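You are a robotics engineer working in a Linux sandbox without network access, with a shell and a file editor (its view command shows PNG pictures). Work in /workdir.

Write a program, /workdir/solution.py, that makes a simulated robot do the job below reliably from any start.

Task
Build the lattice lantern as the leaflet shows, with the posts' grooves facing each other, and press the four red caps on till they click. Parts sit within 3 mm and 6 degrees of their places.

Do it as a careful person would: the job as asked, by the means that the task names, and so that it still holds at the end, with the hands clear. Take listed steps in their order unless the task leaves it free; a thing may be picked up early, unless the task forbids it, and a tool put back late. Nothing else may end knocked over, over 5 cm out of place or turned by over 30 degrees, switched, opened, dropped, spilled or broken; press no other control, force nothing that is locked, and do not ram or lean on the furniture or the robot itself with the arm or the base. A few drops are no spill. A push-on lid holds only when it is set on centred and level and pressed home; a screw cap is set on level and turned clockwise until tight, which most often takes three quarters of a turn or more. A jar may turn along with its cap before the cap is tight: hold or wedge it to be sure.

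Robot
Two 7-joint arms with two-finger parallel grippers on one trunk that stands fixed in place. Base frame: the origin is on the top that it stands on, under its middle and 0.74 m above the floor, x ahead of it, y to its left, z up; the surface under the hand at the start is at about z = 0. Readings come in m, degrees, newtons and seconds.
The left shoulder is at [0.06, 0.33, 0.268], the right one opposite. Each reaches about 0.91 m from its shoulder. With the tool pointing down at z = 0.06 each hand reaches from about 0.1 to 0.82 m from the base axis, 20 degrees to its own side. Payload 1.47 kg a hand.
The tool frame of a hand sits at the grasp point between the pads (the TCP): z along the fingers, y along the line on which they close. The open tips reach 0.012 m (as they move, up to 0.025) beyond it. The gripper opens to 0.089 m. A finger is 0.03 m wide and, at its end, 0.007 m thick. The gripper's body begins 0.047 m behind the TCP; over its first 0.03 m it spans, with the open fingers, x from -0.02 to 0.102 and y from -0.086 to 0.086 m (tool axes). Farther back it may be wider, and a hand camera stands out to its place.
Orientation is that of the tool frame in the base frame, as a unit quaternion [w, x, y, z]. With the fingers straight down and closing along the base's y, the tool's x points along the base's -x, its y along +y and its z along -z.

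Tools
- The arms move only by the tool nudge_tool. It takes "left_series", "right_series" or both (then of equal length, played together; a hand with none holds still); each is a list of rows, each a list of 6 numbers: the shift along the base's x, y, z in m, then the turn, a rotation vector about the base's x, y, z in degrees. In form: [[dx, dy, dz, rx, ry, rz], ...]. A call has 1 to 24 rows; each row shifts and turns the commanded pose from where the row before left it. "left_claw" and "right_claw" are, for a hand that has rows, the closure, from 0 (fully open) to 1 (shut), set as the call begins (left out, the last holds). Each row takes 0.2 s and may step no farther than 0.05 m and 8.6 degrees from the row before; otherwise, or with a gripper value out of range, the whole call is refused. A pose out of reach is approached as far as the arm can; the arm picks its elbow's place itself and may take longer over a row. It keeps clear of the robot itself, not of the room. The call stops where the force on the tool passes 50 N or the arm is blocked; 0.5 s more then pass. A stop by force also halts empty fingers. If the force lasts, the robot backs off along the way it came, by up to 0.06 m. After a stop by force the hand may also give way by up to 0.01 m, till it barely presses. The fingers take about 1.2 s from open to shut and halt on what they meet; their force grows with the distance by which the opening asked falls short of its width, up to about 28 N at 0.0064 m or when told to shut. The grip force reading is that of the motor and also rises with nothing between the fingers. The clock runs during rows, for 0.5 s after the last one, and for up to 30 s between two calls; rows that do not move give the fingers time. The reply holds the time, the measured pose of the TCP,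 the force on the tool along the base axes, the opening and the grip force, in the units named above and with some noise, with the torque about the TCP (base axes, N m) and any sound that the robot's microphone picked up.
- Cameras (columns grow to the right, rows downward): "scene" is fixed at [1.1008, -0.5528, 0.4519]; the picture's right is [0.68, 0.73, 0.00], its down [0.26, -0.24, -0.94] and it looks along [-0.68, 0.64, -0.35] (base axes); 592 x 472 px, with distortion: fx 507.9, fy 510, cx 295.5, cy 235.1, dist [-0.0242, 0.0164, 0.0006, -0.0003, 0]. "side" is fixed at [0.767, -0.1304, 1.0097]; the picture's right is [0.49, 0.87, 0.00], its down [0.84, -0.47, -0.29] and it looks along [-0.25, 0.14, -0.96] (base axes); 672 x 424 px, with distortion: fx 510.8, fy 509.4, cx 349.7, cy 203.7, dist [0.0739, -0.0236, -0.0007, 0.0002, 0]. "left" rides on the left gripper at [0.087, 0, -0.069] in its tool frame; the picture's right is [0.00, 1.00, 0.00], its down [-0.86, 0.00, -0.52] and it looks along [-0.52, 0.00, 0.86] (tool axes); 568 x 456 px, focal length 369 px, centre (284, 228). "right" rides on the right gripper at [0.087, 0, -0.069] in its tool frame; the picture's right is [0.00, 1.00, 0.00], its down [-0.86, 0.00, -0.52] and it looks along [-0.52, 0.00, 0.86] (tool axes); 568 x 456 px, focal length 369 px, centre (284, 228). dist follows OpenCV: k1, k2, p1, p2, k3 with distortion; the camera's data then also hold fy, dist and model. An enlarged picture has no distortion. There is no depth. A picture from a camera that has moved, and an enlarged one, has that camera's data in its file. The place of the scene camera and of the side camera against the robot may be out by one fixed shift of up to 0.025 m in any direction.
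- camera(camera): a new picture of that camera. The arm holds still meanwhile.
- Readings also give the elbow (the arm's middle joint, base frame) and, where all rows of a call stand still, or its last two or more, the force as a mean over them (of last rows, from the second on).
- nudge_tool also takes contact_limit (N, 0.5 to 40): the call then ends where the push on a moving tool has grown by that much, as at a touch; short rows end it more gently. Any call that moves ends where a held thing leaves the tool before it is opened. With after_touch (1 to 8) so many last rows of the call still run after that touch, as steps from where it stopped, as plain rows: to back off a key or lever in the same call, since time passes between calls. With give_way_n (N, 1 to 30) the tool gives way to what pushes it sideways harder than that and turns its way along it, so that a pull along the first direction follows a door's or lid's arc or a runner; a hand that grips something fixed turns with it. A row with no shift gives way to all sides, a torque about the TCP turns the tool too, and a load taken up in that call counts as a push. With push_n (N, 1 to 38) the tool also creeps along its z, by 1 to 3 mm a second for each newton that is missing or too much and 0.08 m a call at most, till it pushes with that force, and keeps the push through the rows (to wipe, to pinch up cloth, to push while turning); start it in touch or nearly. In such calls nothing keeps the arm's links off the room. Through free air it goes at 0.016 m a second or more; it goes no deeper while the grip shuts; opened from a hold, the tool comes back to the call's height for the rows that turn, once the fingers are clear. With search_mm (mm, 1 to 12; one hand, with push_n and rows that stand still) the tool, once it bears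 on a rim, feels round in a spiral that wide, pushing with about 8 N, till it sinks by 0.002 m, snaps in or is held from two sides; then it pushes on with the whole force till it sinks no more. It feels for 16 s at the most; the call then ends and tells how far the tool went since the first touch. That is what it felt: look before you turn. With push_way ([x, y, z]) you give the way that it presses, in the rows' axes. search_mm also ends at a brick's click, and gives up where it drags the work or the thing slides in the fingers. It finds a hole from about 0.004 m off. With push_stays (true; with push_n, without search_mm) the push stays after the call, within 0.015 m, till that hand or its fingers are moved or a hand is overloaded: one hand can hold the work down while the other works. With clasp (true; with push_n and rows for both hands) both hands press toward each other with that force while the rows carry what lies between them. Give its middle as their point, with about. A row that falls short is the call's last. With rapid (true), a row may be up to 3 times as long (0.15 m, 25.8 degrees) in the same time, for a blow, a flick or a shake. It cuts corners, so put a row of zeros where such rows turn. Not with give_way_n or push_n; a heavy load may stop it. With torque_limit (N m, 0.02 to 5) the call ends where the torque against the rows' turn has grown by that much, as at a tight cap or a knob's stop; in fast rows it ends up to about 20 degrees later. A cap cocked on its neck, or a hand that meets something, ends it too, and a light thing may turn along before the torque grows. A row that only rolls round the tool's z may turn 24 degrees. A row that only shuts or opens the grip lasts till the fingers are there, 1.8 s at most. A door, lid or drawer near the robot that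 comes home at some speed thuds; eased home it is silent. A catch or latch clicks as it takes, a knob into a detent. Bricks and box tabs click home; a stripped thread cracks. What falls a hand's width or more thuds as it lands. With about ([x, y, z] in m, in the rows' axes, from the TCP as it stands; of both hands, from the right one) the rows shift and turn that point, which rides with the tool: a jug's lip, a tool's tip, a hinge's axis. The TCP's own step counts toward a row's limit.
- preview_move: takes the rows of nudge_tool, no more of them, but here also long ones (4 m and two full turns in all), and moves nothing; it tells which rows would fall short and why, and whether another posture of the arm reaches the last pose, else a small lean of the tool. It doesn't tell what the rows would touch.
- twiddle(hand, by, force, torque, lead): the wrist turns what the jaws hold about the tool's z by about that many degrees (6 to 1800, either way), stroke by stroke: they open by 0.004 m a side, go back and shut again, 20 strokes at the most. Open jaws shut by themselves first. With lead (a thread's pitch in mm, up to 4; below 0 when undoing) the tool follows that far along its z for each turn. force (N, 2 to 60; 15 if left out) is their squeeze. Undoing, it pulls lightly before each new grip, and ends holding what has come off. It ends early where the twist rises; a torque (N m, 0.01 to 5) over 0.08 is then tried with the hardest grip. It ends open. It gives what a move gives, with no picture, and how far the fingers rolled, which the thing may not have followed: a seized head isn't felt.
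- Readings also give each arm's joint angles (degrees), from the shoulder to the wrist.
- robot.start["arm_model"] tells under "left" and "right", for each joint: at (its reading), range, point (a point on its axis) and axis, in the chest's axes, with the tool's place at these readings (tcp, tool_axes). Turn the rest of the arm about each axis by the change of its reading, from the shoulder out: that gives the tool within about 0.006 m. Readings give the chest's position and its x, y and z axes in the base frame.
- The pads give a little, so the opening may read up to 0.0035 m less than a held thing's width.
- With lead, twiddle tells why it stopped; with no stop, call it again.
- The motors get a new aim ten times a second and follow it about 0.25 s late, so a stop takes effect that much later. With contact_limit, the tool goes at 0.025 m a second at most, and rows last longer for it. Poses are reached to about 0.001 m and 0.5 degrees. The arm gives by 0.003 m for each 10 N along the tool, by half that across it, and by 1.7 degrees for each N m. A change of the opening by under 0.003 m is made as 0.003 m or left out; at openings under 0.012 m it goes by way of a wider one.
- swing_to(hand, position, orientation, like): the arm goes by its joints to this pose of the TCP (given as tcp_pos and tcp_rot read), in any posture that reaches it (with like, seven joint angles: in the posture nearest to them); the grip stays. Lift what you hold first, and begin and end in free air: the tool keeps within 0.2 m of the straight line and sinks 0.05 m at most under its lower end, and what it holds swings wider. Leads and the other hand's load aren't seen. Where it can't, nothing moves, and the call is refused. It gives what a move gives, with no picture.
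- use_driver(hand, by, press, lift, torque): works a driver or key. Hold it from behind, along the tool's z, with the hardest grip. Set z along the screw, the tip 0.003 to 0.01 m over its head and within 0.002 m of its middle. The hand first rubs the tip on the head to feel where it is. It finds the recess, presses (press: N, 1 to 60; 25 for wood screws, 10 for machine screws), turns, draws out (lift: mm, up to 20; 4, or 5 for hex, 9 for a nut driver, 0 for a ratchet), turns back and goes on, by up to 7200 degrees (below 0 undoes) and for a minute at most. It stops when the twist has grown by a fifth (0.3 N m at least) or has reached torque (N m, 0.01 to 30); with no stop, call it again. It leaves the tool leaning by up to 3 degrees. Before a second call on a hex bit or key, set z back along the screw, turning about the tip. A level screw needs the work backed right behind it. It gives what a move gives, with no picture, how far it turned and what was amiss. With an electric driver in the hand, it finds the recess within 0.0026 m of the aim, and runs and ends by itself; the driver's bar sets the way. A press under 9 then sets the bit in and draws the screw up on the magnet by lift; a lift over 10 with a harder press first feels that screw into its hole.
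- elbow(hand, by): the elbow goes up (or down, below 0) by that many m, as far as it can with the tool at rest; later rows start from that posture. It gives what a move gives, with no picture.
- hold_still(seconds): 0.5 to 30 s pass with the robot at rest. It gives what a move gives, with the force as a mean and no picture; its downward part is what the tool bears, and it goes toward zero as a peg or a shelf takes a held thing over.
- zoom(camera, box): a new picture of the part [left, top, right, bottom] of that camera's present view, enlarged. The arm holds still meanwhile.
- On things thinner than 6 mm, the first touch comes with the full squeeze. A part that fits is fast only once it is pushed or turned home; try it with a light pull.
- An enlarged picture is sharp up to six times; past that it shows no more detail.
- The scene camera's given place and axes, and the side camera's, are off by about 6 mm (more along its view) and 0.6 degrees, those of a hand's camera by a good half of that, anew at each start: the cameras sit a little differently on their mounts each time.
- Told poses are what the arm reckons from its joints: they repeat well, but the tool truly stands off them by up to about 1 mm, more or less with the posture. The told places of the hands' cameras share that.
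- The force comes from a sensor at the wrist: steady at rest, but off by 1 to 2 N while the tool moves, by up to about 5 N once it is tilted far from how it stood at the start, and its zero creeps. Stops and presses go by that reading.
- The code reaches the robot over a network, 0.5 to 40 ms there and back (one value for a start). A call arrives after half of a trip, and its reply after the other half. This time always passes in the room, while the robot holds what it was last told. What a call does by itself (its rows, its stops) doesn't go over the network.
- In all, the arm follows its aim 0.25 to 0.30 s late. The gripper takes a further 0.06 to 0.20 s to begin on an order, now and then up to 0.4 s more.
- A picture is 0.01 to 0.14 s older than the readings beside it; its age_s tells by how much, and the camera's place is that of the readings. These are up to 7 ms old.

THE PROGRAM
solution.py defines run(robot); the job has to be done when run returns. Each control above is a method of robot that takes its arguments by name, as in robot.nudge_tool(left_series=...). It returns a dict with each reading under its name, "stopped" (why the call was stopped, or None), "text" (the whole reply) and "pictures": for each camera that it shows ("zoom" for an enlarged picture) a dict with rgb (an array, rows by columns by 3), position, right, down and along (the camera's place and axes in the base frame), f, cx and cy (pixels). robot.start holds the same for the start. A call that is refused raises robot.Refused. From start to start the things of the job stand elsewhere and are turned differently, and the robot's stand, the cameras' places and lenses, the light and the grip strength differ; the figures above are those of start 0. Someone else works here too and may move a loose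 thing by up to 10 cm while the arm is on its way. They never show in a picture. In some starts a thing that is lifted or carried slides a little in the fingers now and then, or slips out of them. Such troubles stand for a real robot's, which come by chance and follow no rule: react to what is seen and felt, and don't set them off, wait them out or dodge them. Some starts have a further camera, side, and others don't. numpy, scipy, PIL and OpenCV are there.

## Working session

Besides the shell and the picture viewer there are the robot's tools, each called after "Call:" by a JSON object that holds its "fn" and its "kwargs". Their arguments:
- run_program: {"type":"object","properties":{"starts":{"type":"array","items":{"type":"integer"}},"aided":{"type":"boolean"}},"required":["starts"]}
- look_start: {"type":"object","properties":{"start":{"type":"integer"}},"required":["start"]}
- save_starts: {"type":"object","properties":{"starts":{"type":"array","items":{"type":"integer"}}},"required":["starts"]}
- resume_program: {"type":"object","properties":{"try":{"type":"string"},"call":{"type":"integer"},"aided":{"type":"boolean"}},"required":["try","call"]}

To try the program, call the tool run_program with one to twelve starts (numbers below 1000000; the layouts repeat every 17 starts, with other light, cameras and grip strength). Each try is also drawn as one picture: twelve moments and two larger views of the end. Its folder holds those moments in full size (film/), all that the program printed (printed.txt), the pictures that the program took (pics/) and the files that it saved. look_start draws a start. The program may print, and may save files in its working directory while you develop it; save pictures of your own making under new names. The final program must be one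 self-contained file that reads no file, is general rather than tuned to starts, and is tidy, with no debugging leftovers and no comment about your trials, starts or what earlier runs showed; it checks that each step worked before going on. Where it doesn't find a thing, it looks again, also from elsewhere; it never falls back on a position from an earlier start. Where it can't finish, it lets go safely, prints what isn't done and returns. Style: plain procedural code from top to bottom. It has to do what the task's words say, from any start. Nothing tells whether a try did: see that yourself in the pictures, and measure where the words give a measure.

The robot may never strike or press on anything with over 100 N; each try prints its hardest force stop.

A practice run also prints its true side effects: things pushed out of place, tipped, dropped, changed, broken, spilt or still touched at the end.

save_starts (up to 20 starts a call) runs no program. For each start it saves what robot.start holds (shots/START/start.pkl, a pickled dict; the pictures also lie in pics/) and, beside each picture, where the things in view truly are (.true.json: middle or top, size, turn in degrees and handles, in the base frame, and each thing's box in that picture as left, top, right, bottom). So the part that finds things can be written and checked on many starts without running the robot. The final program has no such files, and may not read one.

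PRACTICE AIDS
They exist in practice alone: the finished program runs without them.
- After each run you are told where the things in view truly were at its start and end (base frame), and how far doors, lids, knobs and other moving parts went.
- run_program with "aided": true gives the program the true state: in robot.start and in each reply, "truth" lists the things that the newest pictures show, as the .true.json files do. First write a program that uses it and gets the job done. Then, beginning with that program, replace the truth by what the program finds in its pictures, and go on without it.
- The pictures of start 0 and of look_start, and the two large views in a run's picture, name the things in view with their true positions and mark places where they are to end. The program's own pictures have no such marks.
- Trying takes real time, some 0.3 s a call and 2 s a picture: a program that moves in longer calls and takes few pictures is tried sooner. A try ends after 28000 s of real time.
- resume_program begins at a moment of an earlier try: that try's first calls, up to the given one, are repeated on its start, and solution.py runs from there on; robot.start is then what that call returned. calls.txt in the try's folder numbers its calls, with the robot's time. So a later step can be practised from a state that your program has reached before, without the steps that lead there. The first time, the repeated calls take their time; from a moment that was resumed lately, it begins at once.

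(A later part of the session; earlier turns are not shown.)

```bash
cd /workdir && ls && wc -l src/*.py dev3.py && cat build.sh && cat src/00_head.py src/10_kin.py src/20_shapes.py
```

```text
__pycache__
build.sh
dev2.py
dev3.py
devlib.py
logv.py
mont.py
mounts007.pkl
off.py
pics
rect.py
runs
shots
simplan.py
solution.py
src
start0
v
   82 src/00_head.py
  133 src/10_kin.py
  155 src/20_shapes.py
  161 src/30_fit.py
  179 src/35_detect.py
  140 src/40_room.py
   97 src/50_move.py
  198 src/55_look.py
  185 src/60_plan.py
  130 src/65_measure.py
  215 src/70_steps.py
   56 src/80_run.py
   63 dev3.py
 1794 total
#!/bin/sh
# ./build.sh ['extra python line']
cd /workdir; cat src/*.py dev3.py > solution.py; echo "${1:-}" >> solution.py; python -m py_compile solution.py && wc -l solution.py
"""Builds the lattice lantern of the leaflet with two arms and their hand cameras.

Each part is found by its colour, measured by fitting its edges to two close pictures, gripped, measured again in
the hand, felt into its seat and checked there. Poses are 4 x 4 matrices in the base frame; lengths are in metres
and angles in degrees unless said otherwise.
"""
from contextlib import contextmanager
from itertools import product

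import cv2
import numpy as np
from numpy.linalg import inv, norm
from scipy.optimize import least_squares, linear_sum_assignment
from scipy.spatial import ConvexHull, KDTree
from scipy.spatial.transform import Rotation

HANDS = ("left", "right")
ELBOW_STRAIGHT = 26       # joint 4 reads about this with the arm stretched out
FULL_OPENING = 0.0888
REST = np.array([-33, -33, 30, 80, 16, 105, -10])      # of the left arm; the right one is its mirror image
BACK = 0.09               # the hand looks at a part from this far behind its grip
HOVER = 0.04              # a held part waits this far above its seat's mouth
RELEASE = 0.006           # the fingers open by at least this much to let go
DETOUR = 20               # what laying a part down on the way costs in a plan
STIFFNESS = 3300          # newtons for each metre that the arm gives
MAT_TOP = 0.012
MAT_HALF = np.array([0.165, 0.4])
WALLS = (0.70, 0.65)      # from the mat's middle to the window sills behind it and to its left

COUNTS = dict(frame=1, base=1, post=4, panel=4, leaflet=1, roof=1, cup=1, rail=4, candle=1, cap=4)
ROUND = ("cup", "candle", "cap")
TRIALS = [(0, 0), (0, 1), (0, -1), (1, 0), (-1, 0), (1, 1), (-1, -1), (1, -1), (-1, 1), (0, 2), (0, -2), (2, 0), (-2, 0)]

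# The leaflet's steps. For each: the first seat in the base's frame (the others are quarter turns of it), how deep the
# seat is, how far the part may drop into it, the turn that leaves the part as it was, and what it is fitted to.
STEPS = dict(cup=dict(at=(0, 0, 0.026), depth=0.008, play=0.0012, drop=0.004, same=30, host="base"),
             candle=dict(at=(0, 0, 0.039), depth=0.011, play=0.0015, drop=0.008, same=30, host="cup"),
             post=dict(at=(-0.054, -0.054, 0.026), depth=0.019, play=0.0012, drop=0, same=360, host="base"),
             panel=dict(at=(0, -0.054, 0.026), depth=0.118, play=0.0007, drop=0.02, same=180, host="post"),
             rail=dict(at=(0, -0.054, 0.123), depth=0.021, play=0.0007, drop=0.012, same=180, host="post"),
             frame=dict(at=(0, 0, 0.144), depth=0.021, play=0.0015, drop=0, same=90, host="post"),
             cap=dict(at=(-0.054, -0.054, 0.154), depth=0.011, play=0.0012, drop=0.006, same=15, host="post"),
             roof=dict(at=(0, 0, 0.146), depth=0.008, play=0.002, drop=0, same=90, host="frame"))

# Where parts are gripped, in mm: the axis that the fingers close along (r: any radius), the width there, the point
# between the pads, how far the tips reach past that point, and how far to a side the pads may sit. Best first.
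GRIPS = dict(cup=[("r", 50.8, (0, 0, 18), (12, 7), (0,))],
             candle=[("r", 38, (0, 0, 25), (10, 6), (0,))],
             post=[(axis, 20, (0, 0, 100), (14, 8), (0,)) for axis in "xy"],
             panel=[("y", 6, (0, 0, 86), (11,), (0,))],
             rail=[("y", 12.8, (x, 0, 12), (9, 6), (0,)) for x in (0, 24, -24)]
             + [("z", 20, (x, 0, 10), (4.6, 2.5), (0,)) for x in (0, 24, -24)],
             frame=[("y", 42, (0, 55, 5), (3.3,), (0,))],
             cap=[("r", 20.4, (0, 0, 8), (8, 5), (0, 10, -10))],
             roof=[("r", 20.8, (0, 0, 36), (9,), (0,))])

TOLD_MOUNT = np.array([[0, -0.8559, -0.5171, 0.087], [1, 0, 0, 0], [0, -0.5171, 0.8559, -0.069], [0, 0, 0, 1]])

# Balls that cover the left arm: its link, and the place from the shoulder with all joints at zero.
BALL = 0.05
ARM_BALLS = np.array([[0, 0, -0.056, 0], [1, 0, -0.055, 0.06], [1, 0, -0.04, 0.13], [1, 0, 0, 0.12], [1, 0, 0, 0.19],
                      [2, 0.02, 0, 0.25], [2, 0.053, 0.05, 0.293], [2, 0.053, -0.05, 0.293], [3, 0.02, 0.04, 0.35],
                      [3, 0.02, -0.04, 0.35], [3, -0.015, 0, 0.41], [3, -0.025, 0, 0.48], [4, -0.025, 0, 0.56],
                      [4, -0.025, 0.05, 0.635], [4, -0.025, -0.05, 0.635], [5, -0.06, 0, 0.65], [5, -0.1, 0, 0.66]])

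# Colours as log(red / green), log(blue / green) and log brightness, less the mat's: in light, in shade, tolerance.
COLOURS = dict(mat=((0.0, 0.0, 0.3), (0.02, 0.0, -0.8), 0.06),
               white=((0.17, 0.01, 1.0), (0.135, -0.04, -0.2), 0.045),
               maple=((0.18, -0.05, 1.0), (0.225, -0.165, -0.1), 0.058),
               oak=((0.285, -0.23, 0.6), (0.33, -0.33, -0.6), 0.06),
               walnut=((0.28, -0.04, -0.1), (0.44, -0.19, -1.3), 0.08),
               cherry=((0.51, -0.25, 0.3), (0.59, -0.36, -0.9), 0.09),
               red=((0.7, -0.02, 0.1), (1.15, -0.14, -1.2), 0.17))

ARMS = {}                 # hand -> kinematic model, camera mount and what it holds
TONES = {}                # camera -> the mat's colour as it sees it
SHAPES = {}               # kind of part -> geometry
PARTS = []                # what has been found: kind, pose and, once it is built in, its seat
ROOM = {}                 # the mat, the racks and the height maps that motions are checked against
NOW = {}                  # the robot and its newest readings


# ---------------------------------------------------------------- poses (4 x 4 matrices, metres, degrees)

def unit(v):
    v = np.asarray(v, float)
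    return v / np.maximum(np.linalg.norm(v, axis=-1, keepdims=True), 1e-12)


def shift(x=0.0, y=0.0, z=0.0):
    pose = np.eye(4)
    pose[:3, 3] = x, y, z
    return pose


def turn(axis, degrees):
    pose = np.eye(4)
    axis = np.eye(3)["xyz".index(axis)] if isinstance(axis, str) else unit(axis)
    pose[:3, :3] = Rotation.from_rotvec(axis * np.radians(degrees)).as_matrix()
    return pose


def twist(step):
    """The pose that shifts by step[:3] and turns by the rotation vector step[3:] (radians)."""
    pose = shift(*step[:3])
    pose[:3, :3] = Rotation.from_rotvec(step[3:]).as_matrix()
    return pose


def untwist(pose):
    return np.r_[pose[:3, 3], Rotation.from_matrix(pose[:3, :3]).as_rotvec()]


def carry(pose, points):
    return np.asarray(points, float) @ pose[:3, :3].T + pose[:3, 3]


def gap(a, b):
    """Distance and angle between two poses."""
    step = untwist(inv(a) @ b)
    return norm(step[:3]), np.degrees(norm(step[3:]))


def heading(pose):
    return np.degrees(np.arctan2(pose[1, 0], pose[0, 0]))


def pointing(yaw, pitch=0.0):
    """Fingers down and the camera looking towards yaw; a pitch above 0 lifts the camera over the fingers."""
    return turn("z", yaw) @ turn("y", 180 + pitch)


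# ---------------------------------------------------------------- the arms' kinematics

def chain(arm, joints):
    """For each row of joint angles: the motions of the seven links, then the tool's pose."""
    angles = np.radians(np.atleast_2d(joints))
    links = np.empty((len(angles), 8, 4, 4))
    pose = np.eye(4)
    for j, cross in enumerate(arm["cross"]):
        a = angles[:, j, None, None]
        pose = pose @ (np.eye(4) + np.sin(a) * cross + (1 - np.cos(a)) * (cross @ cross))
        links[:, j] = pose
    links[:, 7] = pose @ arm["tool"]
    return links


def screws(axis, point):
    cross = np.zeros((7, 4, 4))
    cross[:, :3, :3] = np.cross(np.eye(3), axis[:, None])
    cross[:, :3, 3] = np.cross(point, axis)
    return cross


def read_arm(start, hand):
    """The arm's model in the base frame, restated for all joints at zero and counted about +y and +z."""
    told = start["arm_model"][hand]
    chest = shift(*start["chest position"])
    chest[:3, :3] = np.transpose(start["chest axes"])
    tcp = shift(*told["tcp"])
    tcp[:3, :3] = Rotation.from_matrix(np.transpose(told["tool_axes"])).as_matrix()
    point, axis = carry(chest, told["point"]), unit(told["axis"]) @ chest[:3, :3].T
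    links = chain(dict(cross=screws(axis, point), tool=chest @ tcp), -np.array(told["at"]))[0]
    point = np.array([carry(links[j], point[j]) for j in range(7)])
    axis = np.einsum("jab,jb->ja", links[:7, :3, :3], axis)
    sign = np.sign(axis.sum(axis=1))
    axis *= sign[:, None]
    side = 1 if hand == "left" else -1
    return dict(sign=sign, range=np.sort(told["range"] * sign[:, None]), tool=links[7], point=point, axis=axis,
                cross=screws(axis, point), side=side, rest=REST * side ** np.arange(1, 8),
                balls=ARM_BALLS[:, 1:] * [1, side, 1] + point[0])


def first_guess(hand, poses, roll, wrist_side):
    """Rough elbow-up joint angles for each tool pose, with the upper arm rolled and the wrist bent to one side."""
    arm = ARMS[hand]
    wrist = poses[:, :3, 3] - 0.25 * poses[:, :3, 2] - arm["point"][0]
    joints = np.tile([0.0, 10, roll, 100, 0, 0, 0], (len(poses), 1))
    joints[:, 0] = np.degrees(np.arctan2(wrist[:, 1], wrist[:, 0])) - 0.8 * roll
    rest = np.swapaxes(chain(arm, joints)[:, 3, :3, :3], 1, 2) @ poses[:, :3, :3] @ arm["tool"][:3, :3].T
    joints[:, 4] = np.degrees(np.arctan2(wrist_side * rest[:, 1, 2], wrist_side * rest[:, 0, 2]))
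    joints[:, 5] = np.degrees(np.arccos(np.clip(rest[:, 2, 2], -1, 1))) * wrist_side
    joints[:, 6] = np.degrees(np.arctan2(wrist_side * rest[:, 2, 1], -wrist_side * rest[:, 2, 0]))
    return joints


def solve_arm(hand, poses, guess):
    """Joint angles near a guess for each tool pose, and the degrees left to the nearest limit (below 0: no reach)."""
    arm = ARMS[hand]
    poses = np.reshape(poses, (-1, 4, 4))
    joints = np.array(np.broadcast_to(guess, (len(poses), 7)), float)
    free = [0, 1, 3, 4, 5, 6]
    unsolved = np.arange(len(poses))
    for _ in range(16):
        links = chain(arm, joints[unsolved])
        reached, goal = links[:, 7], poses[unsolved]
        error = np.c_[goal[:, :3, 3] - reached[:, :3, 3],
                      0.3 * Rotation.from_matrix(goal[:, :3, :3] @ np.swapaxes(reached[:, :3, :3], 1, 2)).as_rotvec()]
        far = norm(error, axis=1) > 1e-4
        unsolved, links, error = unsolved[far], links[far], error[far]
        if not len(unsolved):
            break
        axes = np.einsum("njab,jb->nja", links[:, :7, :3, :3], arm["axis"])
        points = np.einsum("njab,jb->nja", links[:, :7, :3, :3], arm["point"]) + links[:, :7, :3, 3]
        slopes = np.concatenate([np.cross(axes, links[:, 7:, :3, 3] - points), 0.3 * axes], axis=2)[:, free]
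        step = np.linalg.solve(slopes @ np.swapaxes(slopes, 1, 2) + 1e-4 * np.eye(6), slopes @ error[..., None])[..., 0]
        step *= np.minimum(1, 0.35 / np.abs(step).max(axis=1, keepdims=True))
        joints[np.ix_(unsolved, free)] += np.degrees(step)
    spare = np.minimum(joints - arm["range"][:, 0], arm["range"][:, 1] - joints).min(axis=1) - 8
    spare = np.min([spare, joints[:, 1] + 60, joints[:, 3] - ELBOW_STRAIGHT, 160 - joints[:, 3],
                    np.abs(joints[:, 5]) - 12], axis=0)
    spare[unsolved] = -1
    return joints, spare


# ---------------------------------------------------------------- shapes of the parts (given in mm)

def square(hx, hy=None, x=0, y=0):
    return np.array([[1, 1], [-1, 1], [-1, -1], [1, -1]]) * [hx, hy or hx] + [x, y]


def disc(r, x=0, y=0):
    a = np.arange(32) * np.pi / 16
    return np.c_[x + r * np.cos(a), y + r * np.sin(a)]


def loft(*levels):
    """Rings of corners (height, outline), from the bottom up."""
    return np.array([np.c_[ring, np.full(len(ring), z)] for z, ring in levels], float) / 1000


def prism(ring, bottom, top):
    return loft((bottom, ring), (top, ring))


def lathe(*profile):
    return loft(*[(z, disc(r)) for z, r in profile])


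def edges(rings, skip=()):
    """Rows of (start, end, the two faces' normals); a clockwise outline is a hole. Skips the rings named."""
    ahead = np.roll(rings, -1, axis=1)
    sides = unit(np.cross(ahead[:-1] - rings[:-1], rings[1:] - rings[:-1]))
    up = np.broadcast_to([0.0, 0, 1], rings[:1].shape)
    faces = np.concatenate([-up, sides, up])
    level = np.stack([rings, ahead, faces[:-1], faces[1:]], axis=2)
    upright = np.stack([rings[:-1], rings[1:], np.roll(sides, 1, axis=1), sides], axis=2)
    return np.concatenate([np.delete(level, list(skip), axis=0), upright]).reshape(-1, 4, 3)


def rim(ring, bottom, top, level=1):
    """The edge of a hole's mouth: at its top (level 1) or bottom (0)."""
    return edges(prism(ring[::-1], bottom, top), skip=[1 - level])[:len(ring)]


def hull(corners):
    """The planes (normal, offset) that bound a convex body."""
    return np.unique(ConvexHull(corners.reshape(-1, 3)).equations.round(6) + 0.0, axis=0)


def skin(rings, spacing):
    """Points all over a convex loft."""
    corners = rings.reshape(-1, 3)
    points = []
    for a, b, c in corners[ConvexHull(corners).simplices]:
        n = int(max(norm(b - a), norm(c - a), norm(c - b)) / spacing * 2) + 1
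        i, j = np.triu_indices(n + 1)
        points.append(a + np.outer(i / n, b - a) + np.outer(1 - j / n, c - a))
    points = np.concatenate([corners] + points)
    return points[np.unique(np.round(points / spacing), axis=0, return_index=True)[1]]


def border(half, bottom, top):
    """Points round an upright rectangle that faces x."""
    corners = np.array([[0, half, bottom], [0, half, top], [0, -half, top], [0, -half, bottom]]) / 1000
    return np.linspace(corners, np.roll(corners, 1, axis=0), 12, endpoint=False).reshape(-1, 3)


def shape(bodies, lines=None, rounding=0.0, colour=None):
    """A part: convex bodies that hide and block things, and points along the edges that a camera sees."""
    lines = np.concatenate([edges(b) for b in bodies] if lines is None else lines)
    length = norm(lines[:, 1] - lines[:, 0], axis=1)
    count = np.ceil(length / max(0.001, length.max() / 100)).astype(int)
    line = np.repeat(np.arange(len(lines)), count)
    part_way = np.concatenate([(np.arange(n) + 0.5) / n for n in count])
    corners = np.concatenate([b.reshape(-1, 3) for b in bodies])
    middle = (corners.min(axis=0) + corners.max(axis=0)) / 2
    return dict(point=lines[line, 0] + part_way[:, None] * (lines[line, 1] - lines[line, 0]),
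                way=((lines[:, 1] - lines[:, 0]) / count[:, None])[line], faces=lines[line, 2:],
                sharp=np.einsum("ij,ij->i", lines[line, 2], lines[line, 3]) < 0.8,
                rounding=rounding / 1000, colour=colour, bodies=bodies, corners=corners, middle=middle,
                radius=norm(corners - middle, axis=1).max(),
                hulls=[hull(b[:, ::2] if b.shape[1] > 16 else b) for b in bodies],
                skin=np.concatenate([skin(b, max(0.004, length.max() / 30)) for b in bodies]))


def make_shapes():
    corners = square(54)
    base, peg = prism(square(76), 0, 26), lathe((26, 5), (32.8, 5), (34, 3.9))
    bars = [prism(square(*b), 0, 10) for b in ((76, 21, 0, 55), (76, 21, 0, -55), (21, 34, 55, 0), (21, 34, -55, 0))]
    section = np.array([[10, 10], [3.7, 10], [3.7, 5], [-3.7, 5], [-3.7, 10], [-10, 10],
                        [-10, -10], [10, -10], [10, -3.7], [5, -3.7], [5, 3.7], [10, 3.7]])
    tenon = loft((-19, square(3.7)), (-16.5, square(5)), (0, square(5)))
    pin = lathe((118, 4), (136.5, 4), (139, 2.4))
    plan = np.array([[48.5, 3], [43.7, 3], [43.7, 6.4], [-43.7, 6.4], [-43.7, 3], [-48.5, 3]])
    bowl, foot = lathe((3, 19.8), (11.5, 25.4), (24, 25.4)), lathe((0, 19.8), (3, 19.8))
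    wax, flame = lathe((0, 17.8), (1.5, 19), (30, 19), (31.7, 18.4), (32.7, 17.2), (33, 16)), lathe((33, 3.3), (37, 4.5), (49, 0.8))
    collar = lathe((0, 9.3), (1.8, 10.2), (13, 10.2), (15, 8.3))
    dome = lathe((15, 8.3), (18, 8.9), (21, 7.8), (25, 5.3), (27, 2.5), (27.5, 0.8))
    plug = loft((0, square(31.3)), (2.5, square(33.3)), (8, square(33.3)))
    hip = loft((8, square(39)), (12, square(39)), (23.2, square(11)))
    neck, knob = lathe((23.2, 7), (28, 7)), lathe((28, 7), (30, 10.4), (41.5, 10.4), (45, 6))
    board, lean = prism(square(1.5, 210, -1.5), 2, 315), turn("y", -28.7)
    SHAPES.update(
        base=shape([base, peg], [edges(base)] + [rim(square(5.2, 5.2, *c), 0, 26) for c in corners], 0.4, "oak"),
        frame=shape(bars, [edges(prism(square(76), 0, 10)), rim(square(34), 0, 10), rim(square(34), 0, 10, 0)]
                    + [rim(disc(4.75, *c), 0, 10) for c in corners], 0.4, "oak"),
        post=shape([prism(square(10), 0, 118), tenon, pin],
                   [edges(prism(section, 0, 118)), edges(tenon, [1, 2]), edges(pin, [0, 1])], 0.4, "walnut"),
        panel=shape([prism(square(48.5, 3), 0, 97)], None, 0.5, "cherry"),
        rail=shape([prism(square(43.7, 6.4), 0, 20), prism(square(48.5, 3), 0, 20)],
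                   [edges(prism(np.r_[plan, -plan], 0, 20))], 0.7, "maple"),
        cup=shape([bowl, foot], [edges(bowl, [0]), edges(foot, [1]), rim(disc(19.8), 0, 24)], 0.4, "red"),
        candle=shape([wax, flame], [edges(wax, [3, 4, 5]), edges(flame, [0, 1])], 0.0, "white"),
        cap=shape([collar, dome], [edges(collar, [1, 2]), edges(dome, range(6)), rim(disc(4.5), 0, 9, 0)], 0.0, "red"),
        roof=shape([hip, plug, neck, knob], [edges(hip), edges(plug, [1, 2]), edges(knob, [0, 1, 2, 3])], 0.0, "walnut"),
        leaflet=shape([carry(lean, board)], [carry(lean, edges(board))], 0.0, "white"))
    SHAPES["leaflet"].update(inner=carry(lean, border(202, 10, 307)), beside=carry(lean, border(222, -12, 327)))
    SHAPES["panel"].update(inner=carry(turn("z", 90), border(45.5, 3, 94)))
    up, side, lying = np.eye(4), turn("x", 90), turn("y", 90)
    rests = dict(base=[(up, 90, 0)], frame=[(up, 90, 0)], post=[(up, 1, 0), (lying, 360, 0.2)],
                 panel=[(turn("z", 90), 1, 0), (side, 90, 0.3)], rail=[(up, 180, 0), (side, 180, 0.05)],
                 cup=[(up, 1, 0), (side @ side, 1, 0.1), (lying, 360, 0.1)], candle=[(up, 1, 0), (lying, 360, 0.1)],
                 cap=[(lying, 360, 0), (up, 1, 0.1)], roof=[(up, 90, 0), (turn("y", 135), 360, 0.2)],
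                 leaflet=[(up, 360, 0)])
    for kind, form in SHAPES.items():
        tilt = 1 if kind in ("base", "leaflet") else 3 if kind in ("frame", "post", "panel") else 9
        form.update(rests=rests[kind], doubt=(3, 3, 4, tilt, tilt, 4) if kind != "leaflet" else (10, 10, 2, 1, 1, 3))
    SHAPES["groove"] = shape(SHAPES["post"]["bodies"], [edges(prism(section, 0, 118), [0])[[8, 9, 10, 20, 23]]], 0.4, "walnut")
    SHAPES["post rack"] = shape([prism(square(27, 16), 0, 23), prism(square(30, 39), 0, 4)])
    SHAPES["panel rack"] = shape([prism(square(15, 41), 0, 24), prism(square(24, 52), 0, 4)])


def finger_tip(width):
    """How far the finger tips reach beyond the TCP at this opening."""
    return np.sqrt(0.0547 ** 2 - (width / 2 - 0.01) ** 2) - 0.0297


def hand_boxes(width):
    """The gripper at this opening as boxes (low corner, high corner) in the tool frame; the pads come first."""
    y, z = width / 2, finger_tip(width)
    sides = [([-0.016, y, z - 0.040], [0.016, y + 0.007, z]),
             ([-0.010, y, z - 0.040], [0.010, y + 0.0135, z - 0.009]),
             ([-0.014, y + 0.001, -0.050], [0.014, y + 0.022, z - 0.038]),
             ([-0.010, y + 0.001, -0.055], [0.010, y + 0.037, z - 0.050]),
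             ([-0.008, 0.040, -0.090], [0.008, 0.054 + 0.74 * y, z - 0.060])]
    boxes = [box for low, high in sides
             for box in ((low, high), ([low[0], -high[1], low[2]], [high[0], -low[1], high[2]]))]
    return np.array(boxes + [([-0.029, -0.053, -0.085], [0.029, 0.053, -0.045]),
                             ([-0.039, -0.052, -0.190], [0.039, 0.052, -0.085]),
                             ([-0.058, -0.017, -0.120], [-0.030, 0.017, -0.075]),
                             ([0.071, -0.015, -0.098], [0.112, 0.015, -0.060]),
                             ([0.030, -0.006, -0.128], [0.090, 0.006, -0.085])])


def box_corners(boxes):
    pick = np.array(list(np.ndindex(2, 2, 2)))
    return boxes[:, pick, np.arange(3)]
```

```bash
cd /workdir && cat src/30_fit.py src/35_detect.py
```

```text
# ---------------------------------------------------------------- fitting a part's edges to pictures

def project(view, points):
    """Pixels (column, row) and depths of points."""
    local = (points - view["pose"][:3, 3]) @ view["pose"][:3, :3]
    depth = np.maximum(local[..., 2], 1e-3)
    return local[..., :2] / depth[..., None] * view["f"] + view["centre"], depth


def sample(image, pixels, outside=0):
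    pixels = np.clip(pixels, -1e4, 1e4).astype(np.float32)
    flat = pixels.reshape(-1, 2)
    rows = np.pad(flat, ((0, -len(flat) % 1024), (0, 0))).reshape(-1, 1024, 2)
    values = cv2.remap(image, rows, None, cv2.INTER_LINEAR, borderValue=(outside,) * 4)
    return values.reshape((-1,) + image.shape[2:])[:len(flat)].reshape(pixels.shape[:-1] + image.shape[2:])


def hidden(eye, points, form, pose, margin):
    """Which points the body hides from the eye, when it is grown by margin."""
    eye, points = carry(inv(pose), eye), carry(inv(pose), points)
    ray = eye - points
    along = np.clip(np.einsum("ij,ij->i", form["middle"] - points, ray) / (ray ** 2).sum(axis=1), 0, 1)
    near = np.flatnonzero(norm(points + along[:, None] * ray - form["middle"], axis=1) < form["radius"] + 0.002)
    result = np.zeros(len(points), bool)
    for planes in form["hulls"] if len(near) else []:
        slope = ray[near] @ planes[:, :3].T
        at = (margin - points[near] @ planes[:, :3].T - planes[:, 3]) / np.where(np.abs(slope) < 1e-9, 1e-9, slope)
        enter = np.where(slope <= -1e-9, at, 0).max(axis=1)
        result[near] |= np.maximum(enter, 0) < np.where(slope > -1e-9, at, 1).min(axis=1)
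    return result


def visible_edges(view, items, others, most=400):
    """Evenly spread edge points that this view sees: places, outward normals in the picture, and which are outlines."""
    eye = view["pose"][:3, 3]
    found = []
    for number, (kind, pose) in enumerate(items):
        form = SHAPES[kind]
        sight = unit(carry(inv(pose), eye) - form["point"])
        front = np.einsum("ijk,ik->ij", form["faces"], sight) > 0
        outline = front[:, 0] != front[:, 1]
        use = outline | (form["sharp"] & front[:, 0])
        way, sight, outline, faces = form["way"][use], sight[use], outline[use], form["faces"][use]
        across = unit(np.cross(way, sight))
        out = faces.sum(axis=1)
        across *= np.where(np.einsum("ij,ij->i", across, out) < 0, -1, 1)[:, None]
        inset = out / (1 + np.maximum(np.einsum("ij,ij->i", faces[:, 0], faces[:, 1]), 0))[:, None]
        points = form["point"][use] + form["rounding"] * (np.where(outline[:, None], across, unit(out)) - inset)
        turned = pose[:3, :3].T
        found.append(np.c_[carry(pose, points), way @ turned, across @ turned, outline, np.full(len(way), number),
                           carry(pose, form["point"][use])])
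    found = np.concatenate(found)
    pixels, depth = project(view, found[:, :3])
    keep = (depth > 0.03) & (sample(view["clear"], pixels) > 0.99)
    found, pixels = found[keep], pixels[keep]
    way = project(view, found[:, :3] + found[:, 3:6])[0] - pixels
    run = np.cumsum(norm(way, axis=1))
    keep = np.diff(run // max(3.0, run[-1] / most), prepend=-1) > 0 if len(run) else []
    found, pixels, way = found[keep], pixels[keep], way[keep]
    keep = np.ones(len(found), bool)
    for kind, pose in items:
        keep &= ~hidden(eye, found[:, 11:], SHAPES[kind], pose, -0.00015)
    for kind, pose in others:
        keep &= ~hidden(eye, found[:, 11:] + 0.002 * unit(eye - found[:, 11:]), SHAPES[kind], pose, 0.0007)
    found, pixels, way = found[keep], pixels[keep], unit(way[keep])
    normal = way[:, ::-1] * [1, -1]
    outward = project(view, found[:, :3] + 1e-4 * found[:, 6:9])[0] - pixels
    normal *= np.where(np.einsum("ij,ij->i", normal, outward) < 0, -1, 1)[:, None]
    return found[:, :3], pixels, normal, found[:, 9] > 0, found[:, 10].astype(int)


def edge_evidence(view, items, others, pivot, reach):
    """For each visible edge point: how it moves with the pose, and the colour steps found across it."""
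    points, pixels, normal, outline, item = visible_edges(view, items, others)
    if not len(points):
        return None
    depth = project(view, points)[1]
    pull = np.c_[normal * view["f"], -np.einsum("ij,ij->i", normal, pixels - view["centre"])] / depth[:, None]
    pull = pull @ view["pose"][:3, :3].T @ pivot[:3, :3]
    slopes = np.c_[pull, np.cross(carry(inv(pivot), points), pull)]
    line = pixels[:, None] + np.arange(-reach - 2, reach + 3)[:, None] * normal[:, None]
    beside = normal[:, None, ::-1] * [1, -1]
    colours = sum(sample(view["image"], line + k * beside) for k in (-2, -1, 0, 1, 2)) / 5
    step = norm(colours[:, 2:] - colours[:, :-2], axis=2)
    before, here, after = step[:, :-2], step[:, 1:-1], step[:, 2:]
    contrast = here / (colours[:, 2:-2].mean(axis=2) + 40)
    peak = (here > before) & (here >= after) & (contrast > 0.035) & (sample(view["clear"], line[:, 2:-2]) > 0.99)
    strength = peak * contrast / (contrast + 0.1)
    for number, (kind, _) in enumerate(items):
        mine = outline & (item == number)
        if mine.any():
            match = sample(likeness(view, SHAPES[kind]["colour"]), line[mine])
            strength[mine] *= 0.6 + 0.4 * (match[:, :-4] - match[:, 4:])
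    strength[~outline] *= 0.7
    offset = np.arange(-reach, reach + 1) + 0.5 * (after - before) / np.maximum(2 * here - before - after, 1e-6) * peak
    return slopes, strength, offset, outline, depth / view["f"]


def gather_evidence(views, items, others, pivot, reach):
    found = [edge_evidence(view, items, others + view["held"], pivot, reach) for view in views]
    found = [f for f in found if f is not None]
    return [np.concatenate(column) for column in zip(*found)] if found else None


def search_step(slopes, strength, spread, offset, rng):
    """The step of the pose, within its spread, that lays most edge points on colour steps."""
    reach = strength.shape[1] // 2
    places = np.arange(-reach, reach + 1)
    rows = np.arange(len(slopes)) * len(places) + reach
    best, scale = np.zeros((1, 6)), 1.0
    for _ in range(7):
        width = np.maximum(norm(slopes * spread, axis=1) * scale * 0.9, 1.5)
        ramp = places * 0.5 / width[:, None]
        smooth = np.maximum(np.maximum.accumulate(strength + ramp, axis=1) - ramp,
                            np.maximum.accumulate((strength - ramp)[:, ::-1], axis=1)[:, ::-1] + ramp)
        tries = np.r_[best, best[rng.integers(len(best), size=500)] + rng.normal(size=(500, 6)) * spread * scale]
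        moved = np.rint(np.clip(tries @ slopes.T, -reach, reach)).astype(int)
        score = smooth.ravel()[moved + rows].mean(axis=1) - 0.004 * (((tries + offset) / spread) ** 2).sum(axis=1)
        best, scale = tries[np.argsort(-score)[:6]], scale * 0.6
    return best[0]


def fit(views, items, others, spread, pivot=None):
    """Moves the items (kind, pose) as one rigid thing, about a pivot, until their edges lie on the pictures' edges.

    spread is how far off they may be: three shifts in mm and three turns in degrees, in the pivot's axes.
    Returns the motion, the share of the outline that the pictures bear out, and the motion's information matrix.
    """
    if pivot is None:
        pivot = shift(*np.mean([carry(pose, SHAPES[kind]["middle"]) for kind, pose in items], axis=0))
    spread = np.r_[np.array(spread[:3]) / 1000, np.radians(spread[3:])]
    rng = np.random.default_rng(0)
    state = np.eye(4)
    size = max(SHAPES[kind]["radius"] for kind, _ in items)
    scale = max(view["f"] / norm(view["pose"][:3, 3] - pivot[:3, 3]) for view in views)
    wide = int(np.clip(2.5 * scale * (spread[:3].max() + size * spread[3:].max()), 8, 90))
    for stage in range(5):
        motion = pivot @ state @ inv(pivot)
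        evidence = gather_evidence(views, [(kind, motion @ pose) for kind, pose in items], others, pivot,
                                   (wide, max(wide // 2, 8), 5, 4, 4)[stage])
        if evidence is None or len(evidence[0]) < 12:
            return np.eye(4), 0.0, np.diag(spread ** -2.0)
        slopes, strength, offset, outline, pixel = evidence
        if stage < 2:
            some = slice(None, None, len(slopes) // 400 + 1)
            step = search_step(slopes[some], strength[some], spread * (1, 0.3)[stage], untwist(state) * (1, 0.3)[stage], rng)
        else:
            step, rows = np.zeros(6), np.arange(len(slopes))
            for _ in range(4):
                slack = np.maximum(0.00025 / pixel, 1.0) * (1.6, 1.1, 0.8)[stage - 2]
                miss = offset - (slopes @ step)[:, None]
                weight = strength / (1 + (miss / slack[:, None]) ** 2) ** 2
                nearest = weight.argmax(axis=1)
                weight, miss = weight[rows, nearest], miss[rows, nearest]
                information = (slopes.T * weight) @ slopes + np.diag(spread ** -2.0)
                step += np.linalg.solve(information, slopes.T @ (weight * miss) - (untwist(state) + step) / spread ** 2)
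        state = twist(step) @ state
    agreed = (weight > 0.04) & (np.abs(miss) < np.maximum(0.0005 / pixel, 1.2))
    return pivot @ state @ inv(pivot), (agreed & outline).sum() / (outline.sum() + 5), information


# ---------------------------------------------------------------- finding parts by colour

def tones(image):
    return np.log(cv2.GaussianBlur(image, (0, 0), 0.9) + 4) @ np.float32([[1, 0, 1 / 3], [-1, -1, 1 / 3], [0, 1, 1 / 3]])


def greenish(tone):
    return (tone[..., 0] < -0.1) & (np.abs(tone[..., 1]) < 0.12) & (tone[..., 2] > 3.6)


def mat_tone(images):
    """The mat's colour in a camera's pictures; other colours are judged against it."""
    tone = np.concatenate([tones(np.float32(image))[::4, ::4].reshape(-1, 3) for image in images])
    return np.median(tone[greenish(tone)], axis=0)


def likeness(view, colour):
    """For each pixel, from 0 to 1, how much it looks like this colour."""
    if colour not in view:
        light, shade, tolerance = COLOURS[colour]
        scale = np.float32([1, 1, 0.07]) / tolerance
        off = (tones(view["image"]) - TONES[view["camera"]] - np.float32(light)) * scale
        way = np.float32(np.subtract(shade, light)) * scale
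        off -= np.clip(off @ way / (way @ way), 0, 1)[..., None] * way
        view[colour] = 1 / (1 + np.einsum("ijk,ijk->ij", off, off) ** 3)
        if colour == "white":
            view[colour][(view["image"].min(axis=2) > 215) & (np.ptp(view["image"], axis=2) < 25)] = 1
    return view[colour]


def ground(points):
    """The height of the mat or the table under points."""
    local = (points[..., :2] - ROOM["mat"][:2, 3]) @ ROOM["mat"][:2, :2]
    return MAT_TOP * (np.abs(local) < MAT_HALF).all(axis=-1)


def grid(centre, half, cell):
    """Points on the table, in rows along x, that cover a rectangle about a pose."""
    x, y = np.meshgrid(np.arange(-half[0], half[0], cell), np.arange(-half[1], half[1], cell), indexing="ij")
    return carry(centre, np.stack([x, y, 0 * x], axis=2)) * [1, 1, 0]


def find_mat(views, near, doubt, yaws):
    """The mat's pose (its y along the long side), looked for within doubt of a pose and at these turns from it."""
    cell = doubt / 30
    size = tuple(np.rint(2 * MAT_HALF[::-1] / cell).astype(int))
    greens = [np.float32(greenish(tones(view["image"]))) * view["clear"] for view in views]
    best = (0, None)
    for yaw in yaws:
        points = grid(near @ turn("z", yaw), MAT_HALF + doubt, cell) + [0, 0, MAT_TOP]
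        seen = np.max([sample(green, project(view, points)[0]) for view, green in zip(views, greens)], axis=0)
        score = cv2.blur(seen, size, borderType=cv2.BORDER_CONSTANT)
        score -= 0.5 * cv2.blur(seen, (size[0] + 4, size[1] + 4), borderType=cv2.BORDER_CONSTANT)
        if score.max() > best[0]:
            middle = points[score > score.max() - 1e-4].mean(axis=0)
            best = (score.max(), shift(*middle[:2]) @ turn("z", heading(near) + yaw))
    return best[1] if best[0] > 0.08 else None


def outside(kind, points):
    """About how far points (in the part's frame) lie outside the part; below 0 inside it."""
    return np.min([(points @ planes[:, :3].T + planes[:, 3]).max(axis=-1) for planes in SHAPES[kind]["hulls"]], axis=0)


def resting(kind, tilt):
    """The part turned by tilt and set down with its middle over the origin."""
    middle, low = carry(tilt, SHAPES[kind]["middle"]), carry(tilt, SHAPES[kind]["corners"])[:, 2].min()
    return shift(-middle[0], -middle[1], -low) @ tilt


def probes(kind, up):
    """Points just inside a part, and points just beside it when its direction up is upright."""
    form, rng = SHAPES[kind], np.random.default_rng(0)
    points = rng.choice(form["skin"], 3000) + rng.normal(size=(3000, 3)) * max(0.004, form["radius"] / 30)
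    shaded = hidden(10 * up, points, form, np.eye(4), 0.003) | hidden(-10 * up, points, form, np.eye(4), 0.003)
    return form.get("inner", points[outside(kind, points) < -0.0012][:48]), form.get("beside", points[~shaded][:48])


def occupancy(views, colour, points, free):
    """From 0 to 1, how far the views that see these points agree that the colour is there."""
    total, count, least = np.zeros((3,) + points.shape[:-1], np.float32)
    for view, clear in zip(views, free):
        pixels = project(view, points)[0]
        match, clear = sample(likeness(view, colour), pixels), sample(clear, pixels)
        total, count, least = total + match * clear, count + clear, np.maximum(least, (1 - match) * clear)
    return np.where(count > 0.5, (total / np.maximum(count, 0.5) + 1 - least) / 2, 0.25).astype(np.float32)


def silhouette(view, items):
    mask = np.zeros(view["clear"].shape, np.uint8)
    for kind, pose in items:
        for body in SHAPES[kind]["bodies"]:
            pixels, depth = project(view, carry(pose, body.reshape(-1, 3)))
            if depth.min() > 0.01:
                cv2.fillConvexPoly(mask, cv2.convexHull(np.rint(pixels).astype(np.int32)), 1)
    return mask


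def openings(views, kind, others):
    """For each view, the pixels left free by the fingers, by tall parts and by other parts of this one's colour."""
    others = [(k, pose) for k, pose in others if SHAPES[k]["colour"] == SHAPES[kind]["colour"]
              or (k != "leaflet" and carry(pose, SHAPES[k]["middle"])[2] > 0.055)]
    return [view["clear"] * (1 - cv2.dilate(silhouette(view, others + view["held"]), np.ones((3, 3), np.uint8)))
            for view in views]


def colour_score(views, kind, pose, free):
    """How much of the part's colour the views show within its outline, less half of that just around it."""
    sums = np.zeros((2, 2))
    for view, clear in zip(views, free):
        inner = silhouette(view, [(kind, pose)])
        around = cv2.dilate(inner, np.ones((11, 11), np.uint8)) - cv2.dilate(inner, np.ones((5, 5), np.uint8))
        for row, mask in zip(sums, (inner, around)):
            row += cv2.mean(likeness(view, SHAPES[kind]["colour"]) * clear, mask)[0] * mask.sum(), np.vdot(mask, clear)
    return np.dot(sums[:, 0] / (sums[:, 1] + 20), [1, -0.5])


def candidates(views, kind, free, centre, half, most):
    """Rough poses of a part at rest within a rectangle: the best for each way that it can lie, and how odd that is."""
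    cell = max(0.002, SHAPES[kind]["radius"] / 35)
    points = grid(centre, np.add(half, SHAPES[kind]["radius"]), cell)
    points[..., 2] = ground(points)
    rows, columns = points.shape[:2]
    pad = int(SHAPES[kind]["radius"] / cell) + 10
    layers, found = {}, []
    for tilt, yaws, oddness in SHAPES[kind]["rests"]:
        rest = resting(kind, tilt)
        inner, beside = probes(kind, rest[2, :3])
        weights = np.r_[np.full(len(inner), 1 / len(inner)), np.full(len(beside), -0.7 / len(beside))]
        yaws = np.arange(0, yaws, np.clip(0.25 / SHAPES[kind]["radius"], 4, 15))
        scores = np.zeros((len(yaws), rows, columns), np.float32)
        for score, yaw in zip(scores, yaws):
            for weight, (x, y, z) in zip(weights, carry(turn("z", yaw) @ rest, np.r_[inner, beside])):
                level, i, j = round(z / 0.008), round(x / cell) + pad, round(y / cell) + pad
                if level not in layers:
                    raised = points + [0, 0, level * 0.008]
                    layers[level] = np.pad(occupancy(views, SHAPES[kind]["colour"], raised, free), pad)
                score += np.float32(weight) * layers[level][i:i + rows, j:j + columns]
        best = scores.max(axis=0)
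        peaks = np.argwhere((best > 0.3) & (best >= cv2.dilate(best, np.ones((11, 11), np.uint8))))
        for i, j in sorted(peaks, key=lambda peak: -best[tuple(peak)])[:most]:
            yaw = heading(centre) + yaws[scores[:, i, j].argmax()]
            found.append((shift(*points[i, j]) @ turn("z", yaw) @ rest, oddness))
    return found


def overlap(a, b):
    """The share of item a that lies inside item b."""
    return np.mean(outside(b[0], carry(inv(b[1]) @ a[1], SHAPES[a[0]]["skin"][::5])) < 0.0025)


def turn_grooves(views, pose, others):
    """The post's pose, turned so that its two grooves lie on the sides where the views show their edges."""
    scores = np.zeros(4)
    for side in range(4):
        evidence = gather_evidence(views, [("groove", pose @ turn("z", 90 * side))], others, pose, 4)
        if evidence:
            _, strength, offset, _, pixel = evidence
            strength = (strength * (np.abs(offset) < np.maximum(0.0005 / pixel, 1)[:, None])).max(axis=1)
            scores[side] = (strength - 0.3).sum() / (len(strength) + 15)
    dbg("   grooves", (scores * 100).round())  #DBG
    return pose @ turn("z", 90 * np.argmax(scores + np.roll(scores, -1)))


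def find(views, kind, count, others, centre, half, guesses=()):
    """The poses of up to count parts of this kind that the views show within a rectangle, besides the others."""
    free = openings(views, kind, others)
    fitted = []
    for pose, oddness in [*guesses, *candidates(views, kind, free, centre, half, 2 * count + 2)]:
        motion, support, _ = fit(views, [(kind, pose)], others, SHAPES[kind]["doubt"])
        fitted.append((support + colour_score(views, kind, motion @ pose, free) - oddness, motion @ pose, oddness))
    dbg('   scores', kind, [(round(float(f[0]), 2), f[2]) for f in fitted]) if guesses else 0  #DBG
    poses, rivals = [], [item for item in others if item[0] != kind + " rack"]
    for score, pose, oddness in sorted(fitted, key=lambda entry: -entry[0]):
        if score > 0.8 and all(overlap((kind, pose), item) < 0.2 for item in rivals + [(kind, p) for p in poses]):
            poses.append(pose)
    return [turn_grooves(views, pose, others) if kind == "post" else pose for pose in poses[:count]]
```

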